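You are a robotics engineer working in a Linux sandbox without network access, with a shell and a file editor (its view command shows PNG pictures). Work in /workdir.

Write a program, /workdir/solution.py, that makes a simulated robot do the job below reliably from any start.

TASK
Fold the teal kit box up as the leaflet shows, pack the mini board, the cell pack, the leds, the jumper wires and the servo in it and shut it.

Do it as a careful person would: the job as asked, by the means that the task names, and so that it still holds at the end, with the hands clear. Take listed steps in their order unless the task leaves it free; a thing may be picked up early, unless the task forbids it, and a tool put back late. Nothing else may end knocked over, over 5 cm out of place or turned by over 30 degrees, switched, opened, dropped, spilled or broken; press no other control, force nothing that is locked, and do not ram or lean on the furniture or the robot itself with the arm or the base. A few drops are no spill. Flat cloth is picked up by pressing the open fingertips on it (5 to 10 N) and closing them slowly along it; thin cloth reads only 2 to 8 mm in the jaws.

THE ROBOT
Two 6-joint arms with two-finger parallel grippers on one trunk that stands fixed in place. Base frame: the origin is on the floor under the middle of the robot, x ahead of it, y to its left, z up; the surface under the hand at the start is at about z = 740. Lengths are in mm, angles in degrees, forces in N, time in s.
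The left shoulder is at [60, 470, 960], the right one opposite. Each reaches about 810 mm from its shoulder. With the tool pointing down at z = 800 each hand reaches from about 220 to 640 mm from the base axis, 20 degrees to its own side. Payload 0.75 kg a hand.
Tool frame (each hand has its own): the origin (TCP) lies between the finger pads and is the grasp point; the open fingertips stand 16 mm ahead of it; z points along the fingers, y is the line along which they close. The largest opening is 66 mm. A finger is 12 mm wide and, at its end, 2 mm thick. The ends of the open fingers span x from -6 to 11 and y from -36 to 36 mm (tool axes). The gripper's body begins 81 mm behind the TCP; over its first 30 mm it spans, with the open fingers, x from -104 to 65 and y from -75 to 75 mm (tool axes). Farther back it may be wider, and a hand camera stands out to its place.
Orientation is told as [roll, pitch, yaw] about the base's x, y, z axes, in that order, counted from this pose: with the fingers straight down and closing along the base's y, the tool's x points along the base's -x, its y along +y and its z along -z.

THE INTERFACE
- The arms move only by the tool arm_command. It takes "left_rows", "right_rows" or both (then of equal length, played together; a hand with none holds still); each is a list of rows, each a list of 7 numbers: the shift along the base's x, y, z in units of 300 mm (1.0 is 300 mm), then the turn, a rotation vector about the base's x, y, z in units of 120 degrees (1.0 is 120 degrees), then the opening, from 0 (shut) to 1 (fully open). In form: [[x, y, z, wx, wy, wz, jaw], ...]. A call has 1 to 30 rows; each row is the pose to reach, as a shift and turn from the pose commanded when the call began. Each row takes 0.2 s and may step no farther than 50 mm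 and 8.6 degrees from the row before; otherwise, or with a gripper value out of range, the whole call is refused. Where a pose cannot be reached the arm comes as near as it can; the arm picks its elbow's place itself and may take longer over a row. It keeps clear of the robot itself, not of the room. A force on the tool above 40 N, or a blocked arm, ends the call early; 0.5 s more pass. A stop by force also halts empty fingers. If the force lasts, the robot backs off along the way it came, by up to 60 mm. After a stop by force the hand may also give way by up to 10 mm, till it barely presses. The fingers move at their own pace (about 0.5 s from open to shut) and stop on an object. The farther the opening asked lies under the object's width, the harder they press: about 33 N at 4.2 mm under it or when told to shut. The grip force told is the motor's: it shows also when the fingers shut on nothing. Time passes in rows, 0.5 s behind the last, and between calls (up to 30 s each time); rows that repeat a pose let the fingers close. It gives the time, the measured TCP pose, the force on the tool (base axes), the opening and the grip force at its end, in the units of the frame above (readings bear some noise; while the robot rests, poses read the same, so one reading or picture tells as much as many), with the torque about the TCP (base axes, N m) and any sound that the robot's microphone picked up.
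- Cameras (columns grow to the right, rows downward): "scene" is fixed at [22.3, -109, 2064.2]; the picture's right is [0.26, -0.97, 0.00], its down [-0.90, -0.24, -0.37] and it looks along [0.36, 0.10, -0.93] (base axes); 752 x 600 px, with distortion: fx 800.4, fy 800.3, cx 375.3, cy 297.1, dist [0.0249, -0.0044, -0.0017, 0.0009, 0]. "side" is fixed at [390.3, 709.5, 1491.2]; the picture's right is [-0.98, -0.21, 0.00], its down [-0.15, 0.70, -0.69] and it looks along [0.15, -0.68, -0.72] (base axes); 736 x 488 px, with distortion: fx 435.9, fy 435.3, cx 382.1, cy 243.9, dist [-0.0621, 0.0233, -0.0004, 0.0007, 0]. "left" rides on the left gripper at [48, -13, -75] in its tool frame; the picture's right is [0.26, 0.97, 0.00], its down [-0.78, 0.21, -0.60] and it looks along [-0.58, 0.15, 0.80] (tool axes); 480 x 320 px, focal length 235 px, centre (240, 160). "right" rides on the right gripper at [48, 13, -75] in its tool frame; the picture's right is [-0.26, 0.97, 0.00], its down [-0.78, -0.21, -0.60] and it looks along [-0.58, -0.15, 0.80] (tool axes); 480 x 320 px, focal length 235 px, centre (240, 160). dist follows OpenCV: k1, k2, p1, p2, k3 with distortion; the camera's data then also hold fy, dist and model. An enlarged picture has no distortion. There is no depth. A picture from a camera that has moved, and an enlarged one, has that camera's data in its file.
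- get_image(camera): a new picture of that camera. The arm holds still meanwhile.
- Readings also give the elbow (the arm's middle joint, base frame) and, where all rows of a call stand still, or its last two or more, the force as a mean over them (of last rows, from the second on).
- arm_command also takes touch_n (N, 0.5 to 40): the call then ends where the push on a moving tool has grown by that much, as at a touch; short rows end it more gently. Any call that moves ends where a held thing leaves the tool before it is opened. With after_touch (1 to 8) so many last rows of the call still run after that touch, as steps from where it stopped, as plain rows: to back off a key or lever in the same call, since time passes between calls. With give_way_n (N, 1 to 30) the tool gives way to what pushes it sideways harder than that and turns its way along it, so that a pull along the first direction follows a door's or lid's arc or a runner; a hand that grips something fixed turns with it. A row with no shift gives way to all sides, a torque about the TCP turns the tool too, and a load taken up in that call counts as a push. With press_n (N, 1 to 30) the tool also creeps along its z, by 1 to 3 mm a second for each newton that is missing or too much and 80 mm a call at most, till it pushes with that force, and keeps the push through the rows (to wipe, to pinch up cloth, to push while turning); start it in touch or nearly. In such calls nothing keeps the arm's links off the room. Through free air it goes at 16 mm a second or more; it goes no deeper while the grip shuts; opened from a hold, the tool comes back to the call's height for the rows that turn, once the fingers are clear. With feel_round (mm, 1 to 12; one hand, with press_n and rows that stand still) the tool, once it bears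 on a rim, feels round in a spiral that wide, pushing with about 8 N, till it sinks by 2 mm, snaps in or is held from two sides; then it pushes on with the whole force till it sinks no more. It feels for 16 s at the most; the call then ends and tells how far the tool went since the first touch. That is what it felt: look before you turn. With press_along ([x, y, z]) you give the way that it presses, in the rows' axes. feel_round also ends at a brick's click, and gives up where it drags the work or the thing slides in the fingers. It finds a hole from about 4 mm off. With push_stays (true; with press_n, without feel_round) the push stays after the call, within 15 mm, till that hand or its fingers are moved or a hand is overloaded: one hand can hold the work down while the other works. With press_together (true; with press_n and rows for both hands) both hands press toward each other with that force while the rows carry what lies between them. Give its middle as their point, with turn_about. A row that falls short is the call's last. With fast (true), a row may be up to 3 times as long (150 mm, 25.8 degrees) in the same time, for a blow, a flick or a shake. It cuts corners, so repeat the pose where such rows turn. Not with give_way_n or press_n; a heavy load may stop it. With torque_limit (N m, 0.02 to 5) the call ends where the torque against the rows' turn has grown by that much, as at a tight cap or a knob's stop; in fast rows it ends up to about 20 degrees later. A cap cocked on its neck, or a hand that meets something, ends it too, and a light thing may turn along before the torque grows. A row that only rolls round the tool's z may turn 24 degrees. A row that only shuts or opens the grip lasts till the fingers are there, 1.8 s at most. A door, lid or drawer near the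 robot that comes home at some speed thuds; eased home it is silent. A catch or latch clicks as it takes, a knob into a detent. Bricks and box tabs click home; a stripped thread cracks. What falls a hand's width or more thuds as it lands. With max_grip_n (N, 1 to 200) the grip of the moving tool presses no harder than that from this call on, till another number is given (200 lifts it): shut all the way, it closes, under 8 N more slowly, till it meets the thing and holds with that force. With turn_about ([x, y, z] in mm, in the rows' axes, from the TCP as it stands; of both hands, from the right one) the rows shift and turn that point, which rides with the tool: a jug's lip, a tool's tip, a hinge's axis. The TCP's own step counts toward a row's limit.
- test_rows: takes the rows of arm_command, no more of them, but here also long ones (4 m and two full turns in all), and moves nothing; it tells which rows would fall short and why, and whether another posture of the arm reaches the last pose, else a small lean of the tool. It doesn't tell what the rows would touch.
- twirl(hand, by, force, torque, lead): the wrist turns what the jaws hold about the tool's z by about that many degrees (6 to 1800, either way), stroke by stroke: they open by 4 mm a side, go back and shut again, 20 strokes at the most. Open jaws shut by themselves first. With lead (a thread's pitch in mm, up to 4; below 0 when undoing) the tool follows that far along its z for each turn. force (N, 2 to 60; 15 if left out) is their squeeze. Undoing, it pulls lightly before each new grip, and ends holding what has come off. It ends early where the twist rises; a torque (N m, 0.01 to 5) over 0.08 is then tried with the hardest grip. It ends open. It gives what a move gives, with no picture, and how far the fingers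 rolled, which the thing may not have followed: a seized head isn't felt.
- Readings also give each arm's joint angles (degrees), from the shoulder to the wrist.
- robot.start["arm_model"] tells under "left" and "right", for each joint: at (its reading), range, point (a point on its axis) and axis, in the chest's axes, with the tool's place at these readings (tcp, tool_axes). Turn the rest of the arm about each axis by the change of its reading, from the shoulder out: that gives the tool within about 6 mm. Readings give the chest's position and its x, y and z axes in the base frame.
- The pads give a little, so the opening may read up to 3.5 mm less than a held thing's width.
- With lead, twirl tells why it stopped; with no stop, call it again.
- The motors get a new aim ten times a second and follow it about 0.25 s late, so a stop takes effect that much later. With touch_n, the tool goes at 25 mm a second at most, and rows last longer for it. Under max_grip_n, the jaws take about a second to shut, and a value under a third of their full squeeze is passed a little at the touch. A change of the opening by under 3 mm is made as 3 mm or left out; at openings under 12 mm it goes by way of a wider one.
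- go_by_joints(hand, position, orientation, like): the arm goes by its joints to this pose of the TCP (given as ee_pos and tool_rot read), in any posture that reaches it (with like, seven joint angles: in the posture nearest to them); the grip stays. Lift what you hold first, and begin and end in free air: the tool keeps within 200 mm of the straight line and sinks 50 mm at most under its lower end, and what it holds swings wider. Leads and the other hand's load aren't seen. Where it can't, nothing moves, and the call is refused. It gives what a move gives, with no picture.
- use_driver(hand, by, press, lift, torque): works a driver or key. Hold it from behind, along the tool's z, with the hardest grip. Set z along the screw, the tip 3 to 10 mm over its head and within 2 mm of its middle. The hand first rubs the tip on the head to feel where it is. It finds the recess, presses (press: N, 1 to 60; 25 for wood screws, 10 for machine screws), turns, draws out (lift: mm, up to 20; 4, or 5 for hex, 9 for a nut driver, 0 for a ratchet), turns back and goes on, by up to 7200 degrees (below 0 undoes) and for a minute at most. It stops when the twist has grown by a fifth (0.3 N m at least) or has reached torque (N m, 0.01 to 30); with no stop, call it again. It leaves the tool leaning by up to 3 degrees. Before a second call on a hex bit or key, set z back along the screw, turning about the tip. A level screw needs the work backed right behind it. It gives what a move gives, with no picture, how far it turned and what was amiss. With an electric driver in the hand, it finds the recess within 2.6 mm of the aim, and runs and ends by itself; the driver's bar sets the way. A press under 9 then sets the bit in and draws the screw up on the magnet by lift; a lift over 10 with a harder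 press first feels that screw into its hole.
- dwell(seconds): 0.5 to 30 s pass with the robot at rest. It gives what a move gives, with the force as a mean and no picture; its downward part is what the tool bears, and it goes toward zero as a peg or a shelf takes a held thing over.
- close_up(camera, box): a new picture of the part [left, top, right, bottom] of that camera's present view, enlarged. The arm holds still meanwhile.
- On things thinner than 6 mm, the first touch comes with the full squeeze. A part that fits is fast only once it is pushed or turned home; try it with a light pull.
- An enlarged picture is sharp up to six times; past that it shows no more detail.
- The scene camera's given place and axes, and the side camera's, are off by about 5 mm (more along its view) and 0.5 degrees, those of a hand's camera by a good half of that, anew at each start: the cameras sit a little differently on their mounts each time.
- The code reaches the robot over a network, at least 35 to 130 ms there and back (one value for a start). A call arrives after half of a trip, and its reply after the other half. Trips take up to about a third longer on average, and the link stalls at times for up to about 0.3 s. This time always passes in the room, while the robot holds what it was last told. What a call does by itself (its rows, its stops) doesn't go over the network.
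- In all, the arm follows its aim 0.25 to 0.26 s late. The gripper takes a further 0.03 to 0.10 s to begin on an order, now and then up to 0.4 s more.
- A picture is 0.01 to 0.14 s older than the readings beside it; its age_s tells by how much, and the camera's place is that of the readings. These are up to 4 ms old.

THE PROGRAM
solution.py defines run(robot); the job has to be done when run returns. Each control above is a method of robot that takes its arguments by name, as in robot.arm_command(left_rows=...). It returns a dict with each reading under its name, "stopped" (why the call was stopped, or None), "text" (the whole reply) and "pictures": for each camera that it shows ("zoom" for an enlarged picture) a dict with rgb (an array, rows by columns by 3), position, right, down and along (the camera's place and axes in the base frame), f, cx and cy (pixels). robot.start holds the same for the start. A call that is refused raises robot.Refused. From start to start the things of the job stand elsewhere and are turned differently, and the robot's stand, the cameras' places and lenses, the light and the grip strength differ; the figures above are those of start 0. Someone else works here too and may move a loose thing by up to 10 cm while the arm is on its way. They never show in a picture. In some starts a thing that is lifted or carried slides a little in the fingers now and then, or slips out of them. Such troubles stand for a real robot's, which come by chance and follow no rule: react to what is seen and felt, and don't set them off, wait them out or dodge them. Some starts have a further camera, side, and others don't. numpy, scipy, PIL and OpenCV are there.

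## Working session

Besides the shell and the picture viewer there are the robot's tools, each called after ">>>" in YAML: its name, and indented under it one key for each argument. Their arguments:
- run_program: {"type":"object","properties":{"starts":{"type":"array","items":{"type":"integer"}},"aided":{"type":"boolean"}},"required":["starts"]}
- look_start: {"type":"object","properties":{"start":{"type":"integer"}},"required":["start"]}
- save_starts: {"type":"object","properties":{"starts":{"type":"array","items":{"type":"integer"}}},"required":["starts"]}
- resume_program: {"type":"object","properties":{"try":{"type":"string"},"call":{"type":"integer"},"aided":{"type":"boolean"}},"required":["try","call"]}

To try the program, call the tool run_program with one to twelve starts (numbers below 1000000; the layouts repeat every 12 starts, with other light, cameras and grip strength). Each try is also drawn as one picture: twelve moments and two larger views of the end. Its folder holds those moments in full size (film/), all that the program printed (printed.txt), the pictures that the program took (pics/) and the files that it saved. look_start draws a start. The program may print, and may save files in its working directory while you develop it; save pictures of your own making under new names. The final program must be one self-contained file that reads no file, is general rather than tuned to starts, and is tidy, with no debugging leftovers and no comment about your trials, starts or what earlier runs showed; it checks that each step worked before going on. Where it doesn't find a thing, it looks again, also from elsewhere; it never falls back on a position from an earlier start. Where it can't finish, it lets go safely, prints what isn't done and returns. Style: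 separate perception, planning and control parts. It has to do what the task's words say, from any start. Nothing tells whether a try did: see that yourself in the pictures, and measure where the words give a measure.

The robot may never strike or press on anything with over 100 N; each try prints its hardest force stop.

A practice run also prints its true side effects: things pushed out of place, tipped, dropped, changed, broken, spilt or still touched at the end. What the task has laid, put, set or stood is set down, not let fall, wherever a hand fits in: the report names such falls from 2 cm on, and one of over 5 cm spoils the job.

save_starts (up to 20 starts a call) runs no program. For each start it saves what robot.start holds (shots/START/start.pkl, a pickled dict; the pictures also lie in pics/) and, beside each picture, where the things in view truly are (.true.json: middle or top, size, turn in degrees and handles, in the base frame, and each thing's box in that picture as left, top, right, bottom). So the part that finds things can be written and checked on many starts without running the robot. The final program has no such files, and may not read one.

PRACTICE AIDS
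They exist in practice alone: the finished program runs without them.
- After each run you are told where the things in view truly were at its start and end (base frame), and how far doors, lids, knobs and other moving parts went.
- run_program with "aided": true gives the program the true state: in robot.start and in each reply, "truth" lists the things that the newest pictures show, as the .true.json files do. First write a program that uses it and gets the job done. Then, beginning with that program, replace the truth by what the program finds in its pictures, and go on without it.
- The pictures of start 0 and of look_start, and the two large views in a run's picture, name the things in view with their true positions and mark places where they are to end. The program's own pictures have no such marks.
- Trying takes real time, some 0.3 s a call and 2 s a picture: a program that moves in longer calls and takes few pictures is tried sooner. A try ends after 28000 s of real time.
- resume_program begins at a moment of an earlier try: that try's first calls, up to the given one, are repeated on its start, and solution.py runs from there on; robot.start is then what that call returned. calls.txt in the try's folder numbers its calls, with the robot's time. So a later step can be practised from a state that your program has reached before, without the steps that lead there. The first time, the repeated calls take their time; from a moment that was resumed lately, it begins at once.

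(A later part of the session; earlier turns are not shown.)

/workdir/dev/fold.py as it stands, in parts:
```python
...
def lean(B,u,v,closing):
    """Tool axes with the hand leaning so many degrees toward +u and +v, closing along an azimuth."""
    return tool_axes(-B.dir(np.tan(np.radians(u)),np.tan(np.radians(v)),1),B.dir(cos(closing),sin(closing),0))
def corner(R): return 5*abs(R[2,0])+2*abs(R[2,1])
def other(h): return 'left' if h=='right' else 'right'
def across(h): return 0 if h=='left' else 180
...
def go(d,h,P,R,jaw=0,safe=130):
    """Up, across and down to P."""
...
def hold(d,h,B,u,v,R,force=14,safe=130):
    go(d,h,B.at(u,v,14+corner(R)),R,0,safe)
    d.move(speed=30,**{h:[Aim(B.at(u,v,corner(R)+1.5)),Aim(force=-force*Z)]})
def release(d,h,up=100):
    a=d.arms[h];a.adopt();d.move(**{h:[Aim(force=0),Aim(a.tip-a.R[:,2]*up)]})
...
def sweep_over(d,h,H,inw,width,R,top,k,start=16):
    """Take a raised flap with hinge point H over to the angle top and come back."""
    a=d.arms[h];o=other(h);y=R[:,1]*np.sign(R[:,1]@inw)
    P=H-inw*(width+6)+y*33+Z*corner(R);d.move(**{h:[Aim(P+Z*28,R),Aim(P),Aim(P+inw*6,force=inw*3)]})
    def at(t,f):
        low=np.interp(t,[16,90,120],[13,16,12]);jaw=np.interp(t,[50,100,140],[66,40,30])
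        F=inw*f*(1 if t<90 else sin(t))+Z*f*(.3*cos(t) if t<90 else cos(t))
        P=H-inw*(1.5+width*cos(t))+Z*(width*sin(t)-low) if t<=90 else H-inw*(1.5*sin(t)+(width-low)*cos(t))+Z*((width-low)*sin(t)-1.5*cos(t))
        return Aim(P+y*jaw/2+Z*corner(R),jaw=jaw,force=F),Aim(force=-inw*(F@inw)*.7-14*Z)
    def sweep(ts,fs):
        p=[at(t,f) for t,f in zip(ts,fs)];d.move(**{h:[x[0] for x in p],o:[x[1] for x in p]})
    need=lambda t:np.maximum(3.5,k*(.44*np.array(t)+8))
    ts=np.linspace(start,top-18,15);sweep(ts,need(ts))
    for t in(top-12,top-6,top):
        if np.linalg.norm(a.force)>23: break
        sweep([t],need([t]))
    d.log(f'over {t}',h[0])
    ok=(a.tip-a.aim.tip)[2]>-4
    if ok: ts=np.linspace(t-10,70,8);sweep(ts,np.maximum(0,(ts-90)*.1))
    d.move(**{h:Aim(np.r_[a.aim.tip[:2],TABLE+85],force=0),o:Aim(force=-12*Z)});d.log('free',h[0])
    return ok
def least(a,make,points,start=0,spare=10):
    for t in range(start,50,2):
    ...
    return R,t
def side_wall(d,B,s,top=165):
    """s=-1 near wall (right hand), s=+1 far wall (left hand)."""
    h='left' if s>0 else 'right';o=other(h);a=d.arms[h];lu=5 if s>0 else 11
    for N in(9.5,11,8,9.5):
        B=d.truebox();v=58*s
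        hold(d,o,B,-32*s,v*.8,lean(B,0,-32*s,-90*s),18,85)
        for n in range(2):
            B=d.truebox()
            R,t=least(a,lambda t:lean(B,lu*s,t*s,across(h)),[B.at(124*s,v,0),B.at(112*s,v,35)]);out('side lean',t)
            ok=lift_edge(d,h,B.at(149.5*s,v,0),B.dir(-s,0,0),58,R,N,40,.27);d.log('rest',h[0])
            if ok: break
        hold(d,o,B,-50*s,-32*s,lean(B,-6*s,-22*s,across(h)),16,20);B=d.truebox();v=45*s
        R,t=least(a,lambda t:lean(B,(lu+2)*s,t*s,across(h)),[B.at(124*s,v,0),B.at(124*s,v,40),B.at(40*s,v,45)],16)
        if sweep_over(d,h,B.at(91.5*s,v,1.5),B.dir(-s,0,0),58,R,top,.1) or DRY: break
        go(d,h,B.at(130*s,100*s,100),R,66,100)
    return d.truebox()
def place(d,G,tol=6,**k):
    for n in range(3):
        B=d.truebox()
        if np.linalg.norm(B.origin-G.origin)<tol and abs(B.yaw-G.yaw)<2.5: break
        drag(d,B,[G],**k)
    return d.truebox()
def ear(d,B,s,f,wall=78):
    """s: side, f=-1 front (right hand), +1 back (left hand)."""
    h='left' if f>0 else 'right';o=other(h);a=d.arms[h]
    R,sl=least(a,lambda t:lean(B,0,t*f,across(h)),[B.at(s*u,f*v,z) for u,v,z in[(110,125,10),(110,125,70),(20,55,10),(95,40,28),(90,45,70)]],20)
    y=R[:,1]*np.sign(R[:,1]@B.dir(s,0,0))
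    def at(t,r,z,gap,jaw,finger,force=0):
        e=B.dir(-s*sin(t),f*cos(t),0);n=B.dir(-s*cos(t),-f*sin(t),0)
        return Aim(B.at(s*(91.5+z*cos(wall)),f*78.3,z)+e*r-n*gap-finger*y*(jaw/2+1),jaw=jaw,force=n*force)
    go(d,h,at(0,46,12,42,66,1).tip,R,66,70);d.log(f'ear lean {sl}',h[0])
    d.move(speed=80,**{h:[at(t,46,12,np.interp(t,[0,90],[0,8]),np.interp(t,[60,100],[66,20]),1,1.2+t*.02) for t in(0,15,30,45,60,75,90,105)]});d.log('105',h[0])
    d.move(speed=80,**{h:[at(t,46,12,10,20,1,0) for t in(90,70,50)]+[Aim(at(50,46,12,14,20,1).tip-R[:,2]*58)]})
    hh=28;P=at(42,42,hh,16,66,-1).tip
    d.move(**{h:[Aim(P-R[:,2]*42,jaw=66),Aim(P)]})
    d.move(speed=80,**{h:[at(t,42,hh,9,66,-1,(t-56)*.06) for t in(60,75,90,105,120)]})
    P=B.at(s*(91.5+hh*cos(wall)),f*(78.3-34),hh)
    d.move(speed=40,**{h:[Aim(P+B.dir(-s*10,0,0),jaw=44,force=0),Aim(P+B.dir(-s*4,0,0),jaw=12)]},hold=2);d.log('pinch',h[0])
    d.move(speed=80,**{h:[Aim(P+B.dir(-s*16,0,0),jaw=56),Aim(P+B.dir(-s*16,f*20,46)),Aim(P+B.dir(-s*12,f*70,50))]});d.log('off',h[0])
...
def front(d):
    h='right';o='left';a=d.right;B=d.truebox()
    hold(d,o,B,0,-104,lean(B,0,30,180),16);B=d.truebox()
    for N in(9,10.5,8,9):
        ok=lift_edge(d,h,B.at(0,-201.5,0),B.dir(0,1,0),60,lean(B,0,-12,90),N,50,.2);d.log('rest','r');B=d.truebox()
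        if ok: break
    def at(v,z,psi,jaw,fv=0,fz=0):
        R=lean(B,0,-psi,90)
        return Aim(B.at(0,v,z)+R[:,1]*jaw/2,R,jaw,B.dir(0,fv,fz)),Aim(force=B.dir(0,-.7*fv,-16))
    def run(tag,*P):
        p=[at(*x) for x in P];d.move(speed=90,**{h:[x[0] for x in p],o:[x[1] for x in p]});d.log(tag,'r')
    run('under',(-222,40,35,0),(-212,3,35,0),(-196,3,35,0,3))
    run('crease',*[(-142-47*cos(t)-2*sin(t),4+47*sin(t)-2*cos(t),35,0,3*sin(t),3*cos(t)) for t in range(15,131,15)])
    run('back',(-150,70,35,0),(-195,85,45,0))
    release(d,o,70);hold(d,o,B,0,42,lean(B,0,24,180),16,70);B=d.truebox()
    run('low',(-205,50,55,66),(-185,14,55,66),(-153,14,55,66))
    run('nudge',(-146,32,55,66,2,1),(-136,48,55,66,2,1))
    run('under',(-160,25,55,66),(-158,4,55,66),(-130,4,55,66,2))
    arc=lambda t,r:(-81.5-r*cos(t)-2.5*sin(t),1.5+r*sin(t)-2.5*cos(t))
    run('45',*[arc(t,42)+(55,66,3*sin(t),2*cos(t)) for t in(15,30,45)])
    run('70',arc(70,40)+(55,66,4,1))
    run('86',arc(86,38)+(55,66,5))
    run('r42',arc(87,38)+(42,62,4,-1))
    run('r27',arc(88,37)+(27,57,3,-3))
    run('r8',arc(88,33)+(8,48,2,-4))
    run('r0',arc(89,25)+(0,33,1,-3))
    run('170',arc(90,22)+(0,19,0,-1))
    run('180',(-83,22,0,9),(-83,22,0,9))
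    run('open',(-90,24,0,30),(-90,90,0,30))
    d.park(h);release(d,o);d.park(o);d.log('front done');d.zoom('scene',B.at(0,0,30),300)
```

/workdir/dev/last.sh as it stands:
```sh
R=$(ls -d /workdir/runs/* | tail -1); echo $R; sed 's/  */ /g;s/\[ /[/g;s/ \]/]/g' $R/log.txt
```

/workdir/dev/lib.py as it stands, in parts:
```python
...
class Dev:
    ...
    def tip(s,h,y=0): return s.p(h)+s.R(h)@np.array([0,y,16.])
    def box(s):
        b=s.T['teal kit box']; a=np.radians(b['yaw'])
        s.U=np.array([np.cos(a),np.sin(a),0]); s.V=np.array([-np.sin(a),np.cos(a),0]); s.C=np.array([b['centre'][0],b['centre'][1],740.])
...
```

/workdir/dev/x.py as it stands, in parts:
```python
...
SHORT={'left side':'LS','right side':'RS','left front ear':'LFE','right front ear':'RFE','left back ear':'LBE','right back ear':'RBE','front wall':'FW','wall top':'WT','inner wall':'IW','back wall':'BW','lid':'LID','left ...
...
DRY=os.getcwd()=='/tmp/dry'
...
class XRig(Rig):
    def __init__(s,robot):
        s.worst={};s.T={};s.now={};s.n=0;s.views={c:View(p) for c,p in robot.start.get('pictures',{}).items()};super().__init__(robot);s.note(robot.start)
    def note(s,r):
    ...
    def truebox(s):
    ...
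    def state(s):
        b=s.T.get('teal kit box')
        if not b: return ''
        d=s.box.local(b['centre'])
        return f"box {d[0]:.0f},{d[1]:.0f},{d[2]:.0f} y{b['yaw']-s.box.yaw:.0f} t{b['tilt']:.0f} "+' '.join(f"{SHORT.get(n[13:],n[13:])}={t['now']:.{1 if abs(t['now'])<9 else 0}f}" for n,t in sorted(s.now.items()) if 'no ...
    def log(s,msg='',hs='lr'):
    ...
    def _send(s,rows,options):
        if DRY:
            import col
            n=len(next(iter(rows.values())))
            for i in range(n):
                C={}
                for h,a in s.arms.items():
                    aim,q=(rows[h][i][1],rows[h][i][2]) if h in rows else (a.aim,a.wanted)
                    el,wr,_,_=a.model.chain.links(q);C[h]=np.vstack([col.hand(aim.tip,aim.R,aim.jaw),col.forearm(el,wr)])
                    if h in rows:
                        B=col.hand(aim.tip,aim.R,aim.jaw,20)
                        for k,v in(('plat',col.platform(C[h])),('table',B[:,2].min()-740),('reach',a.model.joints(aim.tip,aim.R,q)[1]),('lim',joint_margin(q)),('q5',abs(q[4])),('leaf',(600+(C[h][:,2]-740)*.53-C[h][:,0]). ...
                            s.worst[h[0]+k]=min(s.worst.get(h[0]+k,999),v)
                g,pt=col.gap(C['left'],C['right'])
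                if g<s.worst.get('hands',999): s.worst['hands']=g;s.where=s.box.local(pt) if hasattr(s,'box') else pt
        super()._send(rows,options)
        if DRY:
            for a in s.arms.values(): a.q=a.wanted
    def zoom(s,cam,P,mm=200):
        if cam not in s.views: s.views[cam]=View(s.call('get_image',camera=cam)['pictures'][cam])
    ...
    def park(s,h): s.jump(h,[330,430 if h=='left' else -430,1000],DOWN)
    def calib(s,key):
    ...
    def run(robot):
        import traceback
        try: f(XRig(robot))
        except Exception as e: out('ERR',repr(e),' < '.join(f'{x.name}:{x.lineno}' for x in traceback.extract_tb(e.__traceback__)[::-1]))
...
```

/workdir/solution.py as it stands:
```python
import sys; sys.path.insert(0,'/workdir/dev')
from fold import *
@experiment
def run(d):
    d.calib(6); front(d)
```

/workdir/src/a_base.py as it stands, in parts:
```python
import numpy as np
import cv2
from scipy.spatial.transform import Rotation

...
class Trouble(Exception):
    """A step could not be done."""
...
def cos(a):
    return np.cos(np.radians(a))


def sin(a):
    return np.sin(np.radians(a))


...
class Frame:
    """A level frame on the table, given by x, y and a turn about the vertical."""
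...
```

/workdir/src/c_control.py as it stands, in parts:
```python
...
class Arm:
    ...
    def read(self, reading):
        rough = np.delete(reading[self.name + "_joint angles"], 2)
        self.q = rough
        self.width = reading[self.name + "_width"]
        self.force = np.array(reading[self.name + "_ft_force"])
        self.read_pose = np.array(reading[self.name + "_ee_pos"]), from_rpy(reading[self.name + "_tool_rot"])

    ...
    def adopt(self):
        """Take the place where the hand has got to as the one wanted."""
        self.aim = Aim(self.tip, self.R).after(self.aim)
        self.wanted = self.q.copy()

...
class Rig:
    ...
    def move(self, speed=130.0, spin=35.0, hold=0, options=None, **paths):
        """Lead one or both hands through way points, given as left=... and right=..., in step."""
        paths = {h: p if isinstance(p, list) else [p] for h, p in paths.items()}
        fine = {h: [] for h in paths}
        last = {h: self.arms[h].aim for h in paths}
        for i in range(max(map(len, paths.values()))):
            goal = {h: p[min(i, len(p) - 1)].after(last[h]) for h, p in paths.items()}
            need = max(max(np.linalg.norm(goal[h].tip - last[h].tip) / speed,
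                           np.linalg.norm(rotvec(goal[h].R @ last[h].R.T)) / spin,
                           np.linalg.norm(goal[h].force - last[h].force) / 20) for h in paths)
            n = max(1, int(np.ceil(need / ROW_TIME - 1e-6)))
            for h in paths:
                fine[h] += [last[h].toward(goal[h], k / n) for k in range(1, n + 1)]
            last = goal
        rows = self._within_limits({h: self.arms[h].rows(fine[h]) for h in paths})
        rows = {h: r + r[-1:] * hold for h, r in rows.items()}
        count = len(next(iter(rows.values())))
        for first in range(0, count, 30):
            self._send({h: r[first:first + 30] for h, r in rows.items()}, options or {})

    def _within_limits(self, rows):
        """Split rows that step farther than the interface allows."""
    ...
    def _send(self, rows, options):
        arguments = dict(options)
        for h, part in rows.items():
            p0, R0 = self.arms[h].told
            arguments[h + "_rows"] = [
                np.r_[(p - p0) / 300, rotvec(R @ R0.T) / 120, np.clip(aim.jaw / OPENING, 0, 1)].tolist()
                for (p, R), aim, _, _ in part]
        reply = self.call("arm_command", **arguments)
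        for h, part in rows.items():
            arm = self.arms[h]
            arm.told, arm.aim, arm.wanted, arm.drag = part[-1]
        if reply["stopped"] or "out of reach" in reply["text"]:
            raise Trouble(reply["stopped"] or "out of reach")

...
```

```bash
cd /workdir
python3 - <<'E'
s=open('src/c_control.py').read()
s=s.replace('''        count = len(next(iter(rows.values())))
        for first in range(0, count, 30):
            self._send({h: r[first:first + 30] for h, r in rows.items()}, options or {})
''','''        while any(rows.values()):
            done = self._send({h: r[:30] for h, r in rows.items()}, options or {})
            rows = self._within_limits({h: r[done:] for h, r in rows.items()})
''')
s=s.replace('''        for h, part in rows.items():
            arm = self.arms[h]
            arm.told, arm.aim, arm.wanted, arm.drag = part[-1]
        if reply["stopped"] or "out of reach" in reply["text"]:
            raise Trouble(reply["stopped"] or "out of reach")
''','''        stopped = reply["stopped"] or ""
        row = re.search(r"row (\\d+)", stopped)
        done = int(row[1]) if row else len(next(iter(rows.values())))
        for h, part in rows.items():
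            arm = self.arms[h]
            arm.told, arm.aim, arm.wanted, arm.drag = part[done - 1]
            if stopped:
                arm.told = arm.read_pose
        if stopped and "left the tool" not in stopped or "out of reach" in reply["text"]:
            for h in rows:
                self.arms[h].adopt()
            raise Trouble(stopped or "out of reach")
        return done
''')
open('src/c_control.py','w').write(s)
s=open('src/a_base.py').read()
s=s.replace("import numpy as np\nimport cv2\n","import re\n\nimport cv2\nimport numpy as np\n")
open('src/a_base.py','w').write(s)
s=open('dev/x.py').read()
s=s.replace('''        super()._send(rows,options)
        if DRY:
            for a in s.arms.values(): a.q=a.wanted
''','''        n=super()._send(rows,options)
        if DRY:
            for a in s.arms.values(): a.q=a.wanted
        return n
''')
s=s.replace('''return f"box {d[0]:.0f},{d[1]:.0f},{d[2]:.0f} y{b['yaw']-s.box.yaw:.0f} t{b['tilt']:.0f} "+' '.join(f"{SHORT.get(n[13:],n[13:])}={t['now']:.{1 if abs(t['now'])<9 else 0}f}" for n,t in sorted(s.now.items()) if 'now' in t and n.startswith('teal') and abs(t['now'])>.35)''',
'''o=f"box {d[0]:.0f},{d[1]:.0f},{d[2]:.0f} y{b['yaw']-s.box.yaw:.0f} t{b['tilt']:.0f} " if max(abs(d[0]),abs(d[1]),abs(d[2]-1.5),abs(b['yaw']-s.box.yaw),b['tilt'])>1.4 else ''
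        for n,t in sorted(s.now.items()):
            if 'now' in t and n.startswith('teal') and abs(t['now']-s.said.get(n,0))>.9: s.said[n]=t['now'];o+=f"{SHORT.get(n[13:],n[13:])}={t['now']:.0f} "
        return o''')
s=s.replace("s.worst={};s.T={}","s.said={};s.worst={};s.T={}")
open('dev/x.py','w').write(s)
s=open('dev/fold.py').read()
a=s.index("    run('low'");b=s.index("    d.park(h);release(d,o);d.park(o);d.log('front done')")
s=s[:a]+'''    run('low',(-205,50,55,66),(-185,14,55,66),(-165,3,55,66),(-138,3,55,66,3))
    arc=lambda t,r:(-81.5-r*cos(t)-2.5*sin(t),1.5+r*sin(t)-2.5*cos(t))
    run('30',*[arc(t,r)+(55,66,3,2*cos(t)) for t,r in((10,54),(20,48),(30,44))])
    run('88',*[arc(t,42)+(94-t,66,4*sin(t),2*cos(t)) for t in(45,60,75,88)])
    run('off',arc(75,44)+(12,66),(-112,112,12,66),(-165,125,30,30))
    def up(v,z,psi,jaw,*f): return (v-jaw*cos(psi),z-jaw*sin(psi),psi,jaw)+f
    run('on',up(-150,90,35,30),up(-123,87,35,50,2))
    run('a',up(-93,92,35,66,2,-1))
    run('b',up(-69,86,35,66,2,-2))
    run('c',up(-54,77,35,66,1,-3))
    run('d',up(-46,66,30,66,1,-5))
    run('e',up(-39,55,22,62,0,-5))
    run('f',up(-38,44,12,54,0,-5))
    run('g',up(-43,33,5,46,-1,-5))
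    run('h',up(-55,25,0,32,-2,-3))
    run('170',up(-66,22,0,19,0,-1))
    run('180',up(-73.5,22,0,9),up(-73.5,22,0,9))
    run('open',up(-63,24,0,30),up(-63,90,0,30))
'''+s[b:]
s=s.replace("hold(d,o,B,0,-104,lean(B,0,30,180),16)","hold(d,o,B,0,-103,lean(B,0,38,180),16)").replace("N,50,.2)","N,46,.2)")
open('dev/fold.py','w').write(s)
E
python3 dev/dry.py 6; grep "=\|ERR" /tmp/dry/log.txt
```

```text
dry ok
lift -1.0 [  -0.  -201.5   -1. ] e-0 hands=10 [ -11.4 -108.4  104.5]
rest hands=13 [ -11.4 -111.1  104.5]
crease hands=24 [  -2.5 -118.6   46.9]
88 rreach=9 rlim=6 hands=25 [ 20.1  -1.7 107.5]
g rlim=8 hands=32 [ -0.  -1. 127.]
h rreach=7 rlim=2 hands=24 [ -0.   2. 115.]
170 rreach=10 rlim=4 hands=27 [  0.   -2.5 112. ]
180 rreach=12 rlim=5 hands=29 [ -0.  -5. 112.]
open rreach=6 rlim=5 hands=30 [ -0.  -5. 114.]
```

```bash
cd /workdir && sed -i 's/R=lean(B,0,-psi,90)/R=lean(B,-14*max(0,1-psi\/35),-psi,90)/' dev/fold.py && python3 dev/dry.py 6; grep "=\|ERR" /tmp/dry/log.txt
```

```text
dry ok
lift -1.0 [  -0.  -201.5   -1. ] e-0 hands=10 [ -11.4 -108.4  104.5]
rest hands=13 [ -11.4 -111.1  104.5]
crease hands=24 [  -2.5 -118.6   46.9]
88 hands=24 [-25.9  -1.6 103.3]
g hands=31 [-20.3  -0.8 124.7]
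h hands=23 [-21.8   2.  112.3]
170 hands=26 [-21.8  -2.5 109.3]
180 hands=28 [-21.8  -5.  109.3]
open hands=29 [-21.8  -5.  111.3]
```

>>> resume_program:
  try: "runs/032_start6"
  call: 117
  aided: true

```text
start 6: the program ran to its end; ended at 279 s after 29 calls; force stops 1, the hardest at 40 N; side effects: kit box is still touched; kit box front is still touched; kit box inner is still touched; picture: runs/035_start6/film.png
truly, at the start (base frame, mm): teal kit box middle [460.0, 51.0, 741.0], turned -7.0 degrees; mini board middle [296.0, -380.0, 748.0], turned -113.0 degrees; teal kit box inside top [460.0, 53.0, 743.0], turned -7.0 degrees; cell pack middle [621.0, -249.0, 748.0], turned -58.0 degrees; leds middle [452.0, -369.0, 748.0], turned 60.0 degrees; jumper wires middle [614.0, -359.0, 748.0], turned -109.0 degrees; servo middle [320.0, -274.0, 749.0], turned 125.0 degrees; teal kit box left side middle [340.0, 65.0, 741.0], turned to 0.0 degrees (shut 90.0, open 0.0); teal kit box left front ear middle [328.0, -42.0, 741.0], turned to -0.0 degrees (shut 90.0, open 0.0); teal kit box left back ear middle [353.0, 172.0, 741.0], turned to 0.0 degrees (shut 90.0, open 0.0); teal kit box front wall middle [447.0, -59.0, 741.0], turned to -0.0 degrees (shut 90.0, open 0.0); teal kit box wall top middle [443.0, -91.0, 741.0], turned to -0.0 degrees (shut 90.0, open 0.0); teal kit box inner wall middle [440.0, -123.0, 741.0], turned to -0.0 degrees (shut 90.0, open 0.0); teal kit box back wall middle [473.0, 161.0, 741.0], turned to -0.0 degrees (shut 90.0, open 0.0); teal kit box left lid wing middle [377.0, 282.0, 741.0], turned to 0.0 degrees (shut 90.0, open 0.0); teal kit box right side middle [580.0, 37.0, 741.0], turned to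 -0.0 degrees (shut 90.0, open 0.0)
truly, at the end (base frame, mm): teal kit box middle [393.0, 9.0, 741.0], turned 3.0 degrees; mini board middle [296.0, -380.0, 748.0], turned -113.0 degrees; teal kit box inside top [393.0, 11.0, 743.0], turned 3.0 degrees; cell pack middle [621.0, -249.0, 748.0], turned -58.0 degrees; leds middle [452.0, -369.0, 748.0], turned 60.0 degrees; jumper wires middle [614.0, -359.0, 748.0], turned -109.0 degrees; servo middle [320.0, -274.0, 749.0], turned 125.0 degrees; teal kit box inner wall middle [395.0, -35.0, 802.0], turned to 16.1 degrees (shut 90.0, open 0.0); teal kit box wall top middle [397.0, -67.0, 801.0], turned to 70.0 degrees (shut 90.0, open 0.0); teal kit box front wall middle [397.0, -71.0, 771.0], turned to 92.1 degrees (shut 90.0, open 0.0); teal kit box back wall middle [387.0, 120.0, 742.0], turned to 0.2 degrees (shut 90.0, open 0.0); teal kit box left back ear middle [322.0, 86.0, 774.0], turned to 86.7 degrees (shut 90.0, open 0.0); teal kit box left front ear middle [321.0, -52.0, 773.0], turned to 135.1 degrees (shut 90.0, open 0.0); teal kit box right back ear middle [453.0, 93.0, 773.0], turned to 87.3 degrees (shut 90.0, open 0.0); teal kit box left side middle [298.0, 4.0, 770.0], turned to 82.6 degrees (shut 90.0, open 0.0); teal kit box right side middle [487.0, 15.0, 771.0], turned to 84.7 degrees (shut 90.0, open 0.0)
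truly, parts that move: teal kit box left side turns from 90 (shut) to 0 (open) degrees: 0 at the start, 0 to 82.6 on the way, 82.6 at the end; teal kit box left front ear turns from 90 (shut) to 0 (open) degrees: -0 at the start, -0 to 136.1 on the way, 135.1 at the end; teal kit box left back ear turns from 90 (shut) to 0 (open) degrees: 0 at the start, 0 to 86.8 on the way, 86.7 at the end; teal kit box front wall turns from 90 (shut) to 0 (open) degrees: -0 at the start, -0 to 92.7 on the way, 92.1 at the end; teal kit box wall top turns from 90 (shut) to 0 (open) degrees: -0 at the start, -0.1 to 101.5 on the way, 70 at the end; teal kit box inner wall turns from 90 (shut) to 0 (open) degrees: -0 at the start, -1.4 to 17.2 on the way, 16.1 at the end; teal kit box back wall turns from 90 (shut) to 0 (open) degrees: -0 at the start, -0 to 0.3 on the way, 0.2 at the end; teal kit box left lid wing turns from 90 (shut) to 0 (open) degrees: 0 at the start, 0 to 0 on the way, 0 at the end
```

```bash
cd /workdir && sh dev/last.sh
```

```text
/workdir/runs/035_start6
9 lift -2.7 [-2. -201.4 -2.2] e-3 |R -1.8,-154.3,46.1 e 0,-3,-2 F -1,-12,0 | IW=15 LBE=87 LFE=87 LS=69 RBE=87 RFE=86 RS=78 WT=28 
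10 rest |R -1.2,-176.5,34.4 e -1,-2,-4 F 4,3,-0 | IW=-1 WT=8 
11 under |R 0.1,-201.5,0.6 e 0,-5,-2 F -7,-9,4 | 
12 crease |R -0.0,-121.5,43.7 e -0,-1,-2 F -5,-5,3 | IW=14 WT=102 
13 back |R 1.1,-195.0,83.7 e 1,0,-1 F 5,2,-2 | IW=3 WT=49 
18 low |R 0.1,-120.4,26.8 e 0,-1,-3 F -4,-5,2 | FW=2 
19 30 |R 4.2,-116.2,39.7 e 4,-14,-9 F -7,-14,-5 | box 2,1,1 y0 t0 FW=15 
20 88 |R 6.5,-45.7,63.8 e 7,7,17 F -2,-7,13 | box 4,1,1 y2 t0 FW=92 LFE=106 RFE=100 WT=44 
21 off |R 1.6,-153.7,131.4 e 2,-2,-1 F 6,4,-2 | box 4,1,1 y2 t0 FW=43 LFE=87 WT=46 
22 on |R -3.2,-141.5,71.5 e -3,2,-1 F -5,-3,1 | box 4,1,1 y2 t0 WT=48 
23 a |R -3.3,-119.2,69.4 e -3,1,-4 F -5,-4,3 | box 4,1,1 y2 t0 FW=58 RFE=86 WT=57 
24 b |R -3.7,-94.6,62.6 e -4,1,-4 F -4,-4,2 | box 4,1,1 y2 t0 FW=67 IW=6 WT=70 
25 c |R -3.9,-79.0,56.2 e -4,2,-2 F -4,-4,6 | box 4,1,1 y2 t0 FW=78 LFE=103 LS=70 RFE=93 WT=72 
26 d |R -4.3,-67.7,52.2 e -4,7,3 F -4,-2,10 | box 4,1,1 y2 t0 FW=87 IW=8 LFE=122 LS=75 RFE=109 
27 e |R -2.3,-61.8,52.4 e -1,6,9 F -9,-10,19 | box 4,1,1 y2 t0 FW=93 IW=12 LFE=134 LS=80 RFE=119 WT=70 
28 f |R -1.9,-58.7,57.7 e -1,6,19 F -15,-19,29 | box 4,1,1 y2 t0 IW=17 LFE=136 LS=82 WT=68 
ERR Trouble('stopped in row 2 (right hand): the force on the tool passed its limit at 40 N (the readings are from after the stop); the commanded pose is now the measured one') _send:169 < _send:62 < move:134 < run:137 < front:155 < run:5 < run:99
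```

```bash
cd /workdir
for r in 021 022 023 024; do echo == $r; grep -h "S=1[2-9][0-9]" -A2 runs/${r}_start6/log.txt | cut -c1-190 | head -12; done; grep -h "over\|free" runs/032_start6/log.txt
```

```text
== 021
43 pass2 |L 46.6,49.1,37.3 e -3,2,-8 F 10,-6,-3 | box -1,1,1 y0 t0 LS=59 RS=129 
44 free |L 85.7,48.0,83.1 e 1,3,-7 F -1,-0,-3 | box -1,1,1 y0 t0 LS=59 RS=64 
47 end |L -56.2,415.9,255.2 e -0,1,-0 F 5,-0,0 |R -107.3,-438.9,255.8 e 0,0,0 F 4,1,2 | box -0,-1,2 y-0 t0  
== 022
48 pass2 |L 45.3,44.7,31.8 e 8,4,3 F 7,1,13 | box -1,1,1 y0 t0 LS=0.8 RBE=-9 RFE=-9 RS=140 
49 pass2 |L 45.7,43.7,29.0 e 12,3,7 F 7,-0,19 | box -1,1,1 y0 t0 LS=0.8 RBE=-19 RFE=-19 RS=144 
50 pass2 |L 44.8,42.5,25.7 e 13,1,11 F 5,2,23 | box -1,1,1 y0 t0 LS=0.8 RBE=-28 RFE=-28 RS=148 
51 pass2 |L 45.3,42.5,23.8 e 15,1,16 F -0,5,26 | box -1,1,1 y0 t0 LS=0.8 RBE=-39 RFE=-39 RS=150 
52 press |L 42.6,42.7,18.1 e 12,2,10 F 3,3,26 | box -1,1,1 y0 t0 LS=0.8 RBE=-74 RFE=-75 RS=160 
53 back |L 79.8,43.0,44.9 e -2,1,-1 F -7,5,1 | box -1,2,1 y2 t0 LS=0.8 RBE=-36 RFE=-36 RS=88 
54 free |L 80.5,43.5,86.9 e -1,1,-4 F 1,-0,-3 | box -1,2,1 y2 t0 LS=0.8 RBE=-36 RS=87 
== 023
== 024
22 over |R -37.8,-42.4,25.5 e -5,-2,8 F -16,-16,27 | box 1,-0,1 y0 t0 LBE=-27 LFE=-27 LS=148 
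24 free |R -85.9,-42.6,85.9 e -1,-2,-4 F -0,-1,-4 | box 1,-0,1 y0 t0 LBE=-19 LFE=-19 LS=76 
side lean 26
35 over 153 |R -39.3,-47.9,32.4 e -0,-2,-0 F -12,-12,16 w31.2 | box 1,-0,1 y1 t0 LBE=-12 LFE=-12 LS=142 
37 free |R -86.0,-47.8,82.0 e -0,-1,-3 F -0,-1,-4 | box 1,-0,1 y1 t0 LBE=-5.1 LFE=-5.1 LS=72 
65 over 165 |L 42.2,48.4,27.1 e 10,3,9 F 2,3,22 | box -1,2,1 y2 t0 LFE=-5.1 LS=72 RBE=-29 RFE=-29 RS=148 
67 free |L 85.1,46.5,79.7 e -0,1,-5 F -0,0,-3 | box -1,2,1 y2 t0 LBE=-5.1 LFE=-5.1 LS=72 RBE=-12 RS=80 
```

```bash
cd /workdir && head -22 runs/032_start6/log.txt | cut -c1-150; head -24 runs/032_start6/calls.txt | cut -c1-100
```

```text
dragged 2 [433.   21.7 740. ] -2.8098081360702802
dragged 0 [426.3  15.3 740. ] -0.5
side lean 0
29 lift -1.5 [-147.   -61.8   -2.6] e-2 |R -102.6,-61.5,40.5 e -2,0,-1 F -12,2,-0 | box 1,-0,1 y1 t0 LS=38 
30 rest |R -122.9,-58.7,32.2 e -1,-1,-2 F 0,2,2 | box 1,-0,1 y1 t0 LS=14 
35 over 153 |R -39.3,-47.9,32.4 e -0,-2,-0 F -12,-12,16 w31.2 | box 1,-0,1 y1 t0 LBE=-12 LFE=-12 LS=142 
37 free |R -86.0,-47.8,82.0 e -0,-1,-3 F -0,-1,-4 | box 1,-0,1 y1 t0 LBE=-5.1 LFE=-5.1 LS=72 
dragged 0 [390.   12.3 740. ] 2.1080953123570025
side lean 8
55 lift 0.1 [150.2  58.1  -0.3] e-1 |L 105.1,59.8,38.4 e 1,1,-2 F 19,-7,2 | box -0,1,1 y0 t0 LBE=-5.1 LFE=-5.1 LS=72 RS=37 
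56 rest |L 119.3,59.4,29.1 e -2,1,-2 F -10,8,1 | box -0,1,1 y0 t0 LBE=-5.1 LFE=-5.1 LS=72 RS=13 
65 over 165 |L 42.2,48.4,27.1 e 10,3,9 F 2,3,22 | box -1,2,1 y2 t0 LFE=-5.1 LS=72 RBE=-29 RFE=-29 RS=148 
67 free |L 85.1,46.5,79.7 e -0,1,-5 F -0,0,-3 | box -1,2,1 y2 t0 LBE=-5.1 LFE=-5.1 LS=72 RBE=-12 RS=80 
68 sides done |L 87.7,42.0,80.7 e -0,1,-4 F -0,0,-3 |R -58.8,-66.9,92.4 e -0,1,-2 F 5,5,-2 | box 0,-0,1 y0 t0 LFE=-5.1 LS=72 RBE=-12 RFE=-12 RS=80 
dragged 1 [386.    8.3 740. ] 1.4057492610463351
82 ear lean 20 |L -103.3,125.8,11.6 e -1,1,-0 F 0,1,2 | box -0,0,1 y-0 t0 LBE=-5.0 LFE=-5.1 LS=72 RFE=-12 RS=80 
83 105 |L -39.2,67.8,13.8 e -3,-6,2 F -4,5,2 | box -0,0,1 y-0 t0 LBE=110 LFE=-5.1 LS=70 RFE=-12 RS=80 
87 pinch |L -90.7,47.3,26.1 e 3,3,-2 F 5,-4,0 | box -0,0,1 y-0 t0 LBE=167 LFE=-5.1 LS=82 RFE=-12 RS=80 
88 off |L -84.7,114.7,75.8 e 1,0,-2 F 3,-4,-2 | box -0,0,1 y-0 t0 LBE=87 LFE=-5.1 LS=70 RFE=-12 RS=80 
89 ear lean 20 |L 101.2,127.5,10.3 e -1,3,-2 F -2,0,1 | box -0,0,1 y-0 t0 LFE=-5.0 LS=70 RBE=-12 RFE=-12 RS=80 
90 105 |L 34.4,69.5,15.2 e -2,-5,3 F -6,5,2 | box -0,0,1 y-0 t0 LBE=87 LFE=-5.0 LS=70 RBE=105 RFE=-12 RS=72 
94 pinch |L 94.8,47.9,27.4 e 2,4,-1 F -8,6,1 | box 1,0,1 y-0 t0 LFE=-5.0 LS=70 RBE=169 RFE=-12 RS=82 
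1 2.1 s go_by_joints
2 3.2 s go_by_joints
3 5.8 s arm_command
4 7.4 s arm_command
5 10.4 s arm_command
6 12.0 s arm_command
7 13.8 s arm_command
8 15.8 s arm_command
9 16.6 s arm_command
10 17.4 s arm_command
11 18.2 s arm_command
12 19.8 s arm_command
13 21.2 s arm_command
14 22.6 s arm_command
15 24.1 s arm_command
16 25.5 s arm_command
17 26.9 s arm_command
18 28.5 s arm_command
19 30.0 s arm_command
20 31.6 s arm_command
21 33.6 s arm_command
22 34.5 s arm_command
23 36.9 s arm_command
24 39.1 s arm_command
```

```bash
cd /workdir && (head -2; tail -2) < runs/035_start6/calls.txt; wc -l runs/035_start6/calls.txt; python3 - <<'E'
s=open('dev/fold.py').read()
a=s.index("    need=lambda t:");b=s.index("    d.move(**{h:Aim(np.r_[a.aim.tip[:2],TABLE+85]")
s=s[:a]+'''    need=lambda t:np.maximum(3.5,k*(.44*np.array(t)+8))
    def felt():
        p=a.tip-y*a.aim.jaw/2-Z*corner(R)-H
        return np.degrees(np.arctan2(p[2],-p@inw)+np.arcsin(1.5/np.hypot(p[2],p@inw)))
    ts=np.linspace(start,138,14);sweep(ts,need(ts));t=138
    for f in(11,14,17,20,23,26):
        ok=(a.tip-a.aim.tip)[2]>-6
        if not ok or felt()>top-4 or np.linalg.norm(a.force)>33: break
        t=min(felt()+10,top);sweep([t],[f]);d.log(f'press {f} {felt():.0f}',h[0])
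    if ok: ts=np.linspace(t-10,80,8);sweep(ts,np.maximum(0,(ts-90)*.1))
'''+s[b:]
s=s.replace("def side_wall(d,B,s,top=165)","def side_wall(d,B,s,top=164)").replace("[13,16,12]","[13,15,10]").replace("def ear(d,B,s,f,wall=78)","def ear(d,B,s,f,wall=87)")
s=s.replace("""    go(d,h,at(0,46,12,42,66,1).tip,R,66,70);d.log(f'ear lean {sl}',h[0])
    d.move(speed=80,**{h:[at(t,46,12,np.interp(t,[0,90],[0,8]),np.interp(t,[60,100],[66,20]),1,1.2+t*.02) for t in(0,15,30,45,60,75,90,105)]});d.log('105',h[0])""",
"""    go(d,h,at(0,34,12,52,66,1).tip,R,66,70);d.log(f'ear lean {sl}',h[0])
    d.move(speed=80,**{h:[at(t,46,12,np.interp(t,[0,90],[0,8]),np.interp(t,[60,100],[66,20]),1,2+t*.012) for t in(-30,-15,0,15,30,45,60,75,90,105)]});d.log('105',h[0])""")
open('dev/fold.py','w').write(s)
E
cat > solution.py <<'E'
import sys; sys.path.insert(0,'/workdir/dev')
from fold import *
@experiment
def run(d):
    d.calib(6); B=place(d,Frame(425,15,0),10)
    d.move(right=Aim(B.at(-130,-100,130)))
    B=side_wall(d,B,-1)
    release(d,'left');B=place(d,Frame(385,12,3));d.move(left=Aim(B.at(130,120,130)))
    B=side_wall(d,B,1)
    release(d,'right');d.log('sides done');B=place(d,Frame(385,10,1),10)
    d.park('left');d.park('right')
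    for f in(1,-1):
        h='left' if f>0 else 'right';o=other(h);B=d.truebox()
        hold(d,o,B,0,-f*40,lean(B,0,-f*24,across(h)),16)
        for s in(-1,1): ear(d,d.truebox(),s,f)
        d.park(h);release(d,o);d.park(o);d.log('ears done')
    front(d)
E
python3 dev/dry.py 6; grep "=\|ERR" /tmp/dry/log.txt
```

```text
1 2.1 s go_by_joints
2 3.2 s go_by_joints
145 277.6 s arm_command
146 278.7 s arm_command
146 runs/035_start6/calls.txt
dry ok
lift -1.0 [149.5  58.   -1. ] e-0 lreach=14 llim=5 
ear lean 20 lplat=24 
pinch lplat=28 
lift -1.0 [  -0.  -201.5   -1. ] e-0 hands=10 [ -11.4 -108.4  104.5]
rest hands=13 [ -11.4 -111.1  104.5]
crease hands=24 [  -2.5 -118.6   46.9]
88 hands=24 [-25.9  -1.6 103.3]
g hands=31 [-20.3  -0.8 124.7]
h hands=23 [-21.8   2.  112.3]
170 hands=26 [-21.8  -2.5 109.3]
180 hands=28 [-21.8  -5.  109.3]
open hands=29 [-21.8  -5.  111.3]
```

>>> resume_program:
  try: "runs/032_start6"
  call: 21
  aided: true

```text
start 6: the program ran to its end; ended at 296 s after 136 calls; force stops 0; side effects: none; picture: runs/036_start6/film.png
truly, at the start (base frame, mm): teal kit box middle [460.0, 51.0, 741.0], turned -7.0 degrees; mini board middle [296.0, -380.0, 748.0], turned -113.0 degrees; teal kit box inside top [460.0, 53.0, 743.0], turned -7.0 degrees; cell pack middle [621.0, -249.0, 748.0], turned -58.0 degrees; leds middle [452.0, -369.0, 748.0], turned 60.0 degrees; jumper wires middle [614.0, -359.0, 748.0], turned -109.0 degrees; servo middle [320.0, -274.0, 749.0], turned 125.0 degrees; teal kit box left side middle [340.0, 65.0, 741.0], turned to 0.0 degrees (shut 90.0, open 0.0); teal kit box left front ear middle [328.0, -42.0, 741.0], turned to -0.0 degrees (shut 90.0, open 0.0); teal kit box left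 back ear middle [353.0, 172.0, 741.0], turned to 0.0 degrees (shut 90.0, open 0.0); teal kit box front wall middle [447.0, -59.0, 741.0], turned to -0.0 degrees (shut 90.0, open 0.0); teal kit box wall top middle [443.0, -91.0, 741.0], turned to -0.0 degrees (shut 90.0, open 0.0); teal kit box inner wall middle [440.0, -123.0, 741.0], turned to -0.0 degrees (shut 90.0, open 0.0); teal kit box back wall middle [473.0, 161.0, 741.0], turned to -0.0 degrees (shut 90.0, open 0.0); teal kit box left lid wing middle [377.0, 282.0, 741.0], turned to 0.0 degrees (shut 90.0, open 0.0); teal kit box right side middle [580.0, 37.0, 741.0], turned to -0.0 degrees (shut 90.0, open 0.0)
truly, at the end (base frame, mm): teal kit box middle [391.0, 13.0, 741.0], turned 5.0 degrees; mini board middle [296.0, -380.0, 748.0], turned -113.0 degrees; teal kit box inside top [391.0, 15.0, 743.0], turned 5.0 degrees; cell pack middle [621.0, -249.0, 748.0], turned -58.0 degrees; leds middle [452.0, -369.0, 748.0], turned 60.0 degrees; jumper wires middle [614.0, -359.0, 748.0], turned -109.0 degrees; servo middle [320.0, -274.0, 749.0], turned 125.0 degrees; purple keycap middle [345.0, 442.0, 746.0], turned -92.0 degrees; orange keycap middle [345.0, 392.0, 746.0], turned -87.0 degrees; green keycap middle [345.0, 492.0, 746.0], turned -88.0 degrees; blue keycap middle [397.0, 442.0, 746.0], turned -94.0 degrees; red keycap middle [397.0, 392.0, 746.0], turned -90.0 degrees; white keycap middle [397.0, 492.0, 746.0], turned -96.0 degrees; teal kit box lid flap middle [363.0, 329.0, 742.0], turned to 0.1 degrees (shut 90.0, open 0.0); yellow keycap middle [449.0, 442.0, 746.0], turned -83.0 degrees; pink keycap middle [449.0, 492.0, 746.0], turned -89.0 degrees
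truly, parts that move: teal kit box left side turns from 90 (shut) to 0 (open) degrees: 0 at the start, 0 to 161.6 on the way, 86.5 at the end; teal kit box left front ear turns from 90 (shut) to 0 (open) degrees: -0 at the start, -77.4 to 165 on the way, 85.9 at the end; teal kit box left back ear turns from 90 (shut) to 0 (open) degrees: 0 at the start, -78.8 to 170.5 on the way, 90.1 at the end; teal kit box front wall turns from 90 (shut) to 0 (open) degrees: -0 at the start, -0 to 91.5 on the way, 50.3 at the end; teal kit box wall top turns from 90 (shut) to 0 (open) degrees: -0 at the start, -0.2 to 98 on the way, 48.2 at the end; teal kit box inner wall turns from 90 (shut) to 0 (open) degrees: -0 at the start, -0.7 to 101.2 on the way, 49.6 at the end; teal kit box back wall turns from 90 (shut) to 0 (open) degrees: -0 at the start, -0.1 to 0.3 on the way, 0.2 at the end; teal kit box left lid wing turns from 90 (shut) to 0 (open) degrees: 0 at the start, 0 to 0.3 on the way, 0.2 at the end
```

```bash
cd /workdir && sh dev/last.sh
```

```text
/workdir/runs/036_start6
side lean 0
10 lift -1.9 [-146.5 -60.4 -1.7] e33 |R -67.5,-78.5,43.3 e 33,-18,1 F -1,0,-2 | LS=9 
11 rest |R -123.0,-59.2,33.1 e -1,-1,-3 F 3,5,0 | 
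side lean 0
17 lift -2.2 [-144.9 -61.5 -2.] e14 |R -84.4,-66.5,43.6 e 14,-5,2 F -5,-2,-3 | LS=60 
18 rest |R -123.1,-60.5,30.9 e -1,-3,-5 F 3,6,-2 | LS=27 
24 press 11 150 |R -37.3,-47.8,30.8 e -2,-2,0 F -13,-11,21 w31.2 | LBE=-23 LFE=-23 LS=146 
25 press 14 159 |R -34.4,-47.4,24.7 e -2,-1,1 F -11,-8,22 | LBE=-53 LFE=-53 LS=155 
26 press 17 165 |R -32.0,-47.4,20.3 e -1,-2,-1 F -13,-10,27 | LBE=-79 LFE=-77 LS=162 
28 free |R -79.6,-47.5,81.6 e -1,-1,-3 F 0,-1,-2 | LBE=-38 LFE=-38 LS=85 
dragged 0 [390.3 11.7 740.] 1.7569883099082009
side lean 10
46 lift -0.2 [150.2 59.6 0.9] e-1 |L 104.4,61.2,41.4 e 1,1,-1 F 13,-0,2 | RS=40 
47 rest |L 120.9,60.0,30.7 e -1,2,-3 F -10,7,0 | RS=15 
54 press 11 144 |L 42.2,47.3,32.1 e 6,2,1 F 13,-5,10 w31.5 | box -1,1,1 y1 t0 RBE=-14 RFE=-14 RS=142 
55 press 14 148 |L 40.4,47.1,29.4 e 6,2,2 F 11,-1,17 w31.4 | box -1,1,1 y1 t0 RBE=-24 RFE=-25 RS=146 
56 press 17 154 |L 37.7,47.3,25.7 e 5,2,1 F 10,-3,24 w31.2 | box -1,1,1 y1 t0 RBE=-43 RFE=-43 RS=152 
57 press 20 163 |L 35.4,47.3,18.9 e 4,2,-1 F 11,-2,28 w31.2 | box -1,1,1 y1 t0 RBE=-79 RFE=-79 RS=162 
59 free |L 77.9,47.7,78.3 e -0,2,-7 F -1,1,-3 | box -1,1,1 y1 t0 RBE=-38 RS=87 
60 sides done |L 79.6,44.8,78.8 e -0,2,-6 F 0,-0,-3 |R -58.5,-65.9,93.5 e -0,2,-0 F 4,4,-1 | RFE=-38 
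65 ear lean 20 |L -111.9,113.8,8.8 e -2,2,-3 F 1,-2,1 | 
66 105 |L -37.0,70.6,13.2 e -2,-4,1 F -4,5,3 | LBE=110 LS=82 
70 pinch |L -88.9,44.9,27.2 e 0,1,-1 F 4,-4,-3 | LBE=170 LS=86 
71 off |L -80.6,114.7,76.2 e 0,0,-2 F 3,-6,-3 | LBE=90 LS=82 
72 ear lean 20 |L 107.7,118.6,7.0 e -2,6,-5 F -3,3,2 | 
73 105 |L 31.3,70.1,13.0 e -3,-4,1 F -4,6,2 | RBE=106 RS=82 
77 pinch |L 88.9,47.7,26.3 e -0,3,-2 F -6,7,3 | RBE=165 RS=89 
78 off |L 81.5,114.8,75.2 e 1,1,-3 F 7,-4,-2 | RBE=86 RS=82 
81 ears done |L -34.4,419.7,255.1 e -1,1,-1 F 4,-1,0 |R -79.2,-435.3,255.3 e 0,0,0 F 4,2,1 | 
84 ear lean 20 |R -113.2,-112.8,11.8 e -3,-0,-0 F 0,0,2 | 
85 105 |R -38.6,-71.4,11.8 e -4,3,-0 F -5,-6,2 | LFE=107 
89 pinch |R -87.6,-47.0,25.0 e 1,-3,-3 F 5,3,0 | LFE=165 LS=88 
90 off |R -82.3,-114.6,77.0 e -1,-0,-1 F 5,5,-1 | LFE=86 LS=79 
91 ear lean 20 |R 105.7,-115.8,7.1 e -4,-4,-5 F -5,-3,1 | 
92 105 |R 31.7,-70.4,13.0 e -3,4,1 F -5,-5,2 | RFE=104 RS=76 
96 pinch |R 89.5,-49.2,26.0 e 1,-5,-2 F -7,-7,2 | RFE=169 RS=89 
97 off |R 80.4,-115.1,73.8 e -1,-1,-4 F 8,5,-1 | RFE=88 RS=81 
100 ears done |L -33.1,419.3,255.2 e 0,0,0 F 5,-2,0 |R -81.2,-435.6,254.8 e -1,-0,-1 F 4,1,0 | 
107 lift -3.0 [-2.7 -201.5 -2.8] e-5 |R -1.7,-156.2,44.1 e 1,-5,-4 F -2,-12,2 | IW=15 WT=25 
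108 rest |R -0.5,-176.1,34.6 e -0,-2,-2 F -0,1,2 | IW=-0 WT=6 
109 under |R 0.3,-201.1,-0.5 e 0,-5,-4 F -7,-11,3 | WT=5 
110 crease |R -0.4,-120.8,43.2 e -0,-1,-3 F -4,-6,3 | IW=19 WT=98 
111 back |R 2.5,-195.9,83.7 e 2,-1,-1 F 6,1,-3 | IW=7 WT=48 
116 low |R 0.6,-122.0,27.5 e 1,-3,-3 F -5,-5,1 | FW=1 
117 30 |R 3.5,-116.6,39.4 e 3,-15,-9 F -6,-13,-5 | FW=14 
118 88 |R 7.1,-44.7,63.9 e 8,8,17 F -3,-8,12 | box 4,3,1 y2 t0 FW=92 LFE=99 RFE=99 WT=44 
119 off |R -0.0,-154.0,130.7 e 0,-2,-2 F 6,5,-2 | box 4,3,1 y2 t0 FW=44 RFE=88 WT=46 
120 on |R -2.4,-140.0,72.8 e -2,3,0 F -4,-2,1 | box 4,3,1 y2 t0 LFE=86 
121 a |R -1.2,-118.8,70.2 e -1,1,-3 F -6,-4,2 | box 4,3,1 y2 t0 FW=57 WT=55 
122 b |R -2.0,-96.9,62.9 e -2,-1,-4 F -5,-4,2 | box 4,3,1 y2 t0 FW=65 IW=10 WT=68 
123 c |R -2.6,-82.6,53.1 e -3,-2,-5 F -5,-5,4 | box 4,3,1 y2 t0 FW=72 IW=11 LFE=90 WT=76 
124 d |R -1.6,-70.8,49.9 e -1,4,0 F -4,-3,8 | box 4,3,1 y2 t0 FW=83 IW=14 LFE=107 RFE=103 RS=83 WT=75 
125 e |R -1.7,-64.2,43.1 e -1,4,-0 F -4,-2,8 | box 4,3,1 y2 t0 FW=89 IW=16 LFE=120 LS=91 RFE=114 WT=82 
126 f |R -1.9,-61.4,48.9 e -1,3,11 F -12,-15,23 | box 4,3,1 y2 t0 IW=18 LFE=119 RFE=90 
127 g |R -1.7,-57.6,52.8 e -1,8,22 F -15,-16,31 | box 4,3,1 y2 t0 IW=20 WT=80 
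128 h |R -1.2,-58.0,51.9 e -1,13,27 F -15,-13,31 w40.3 | box 4,3,1 y2 t0 FW=91 IW=61 LFE=118 RFE=107 WT=48 
129 170 |R -0.7,-62.2,52.0 e -1,13,30 F -8,-5,28 w31.9 | box 4,3,1 y2 t0 IW=93 LFE=111 RFE=103 WT=24 
130 180 |R -0.6,-63.9,51.5 e -1,14,30 F -7,-4,25 w29.4 | box 4,3,1 y2 t0 IW=101 LFE=108 RFE=101 WT=18 
131 open |R -0.9,-78.1,85.7 e -1,-0,-4 F -1,-1,-4 | box 4,2,1 y2 t0 FW=50 IW=50 LFE=86 RFE=88 RS=88 WT=48 
134 front done |L -33.8,419.1,254.6 e 0,0,0 F 4,-3,2 |R -81.4,-435.2,254.3 e -1,0,-1 F 4,1,0 | box 4,2,1 y2 t0 
```

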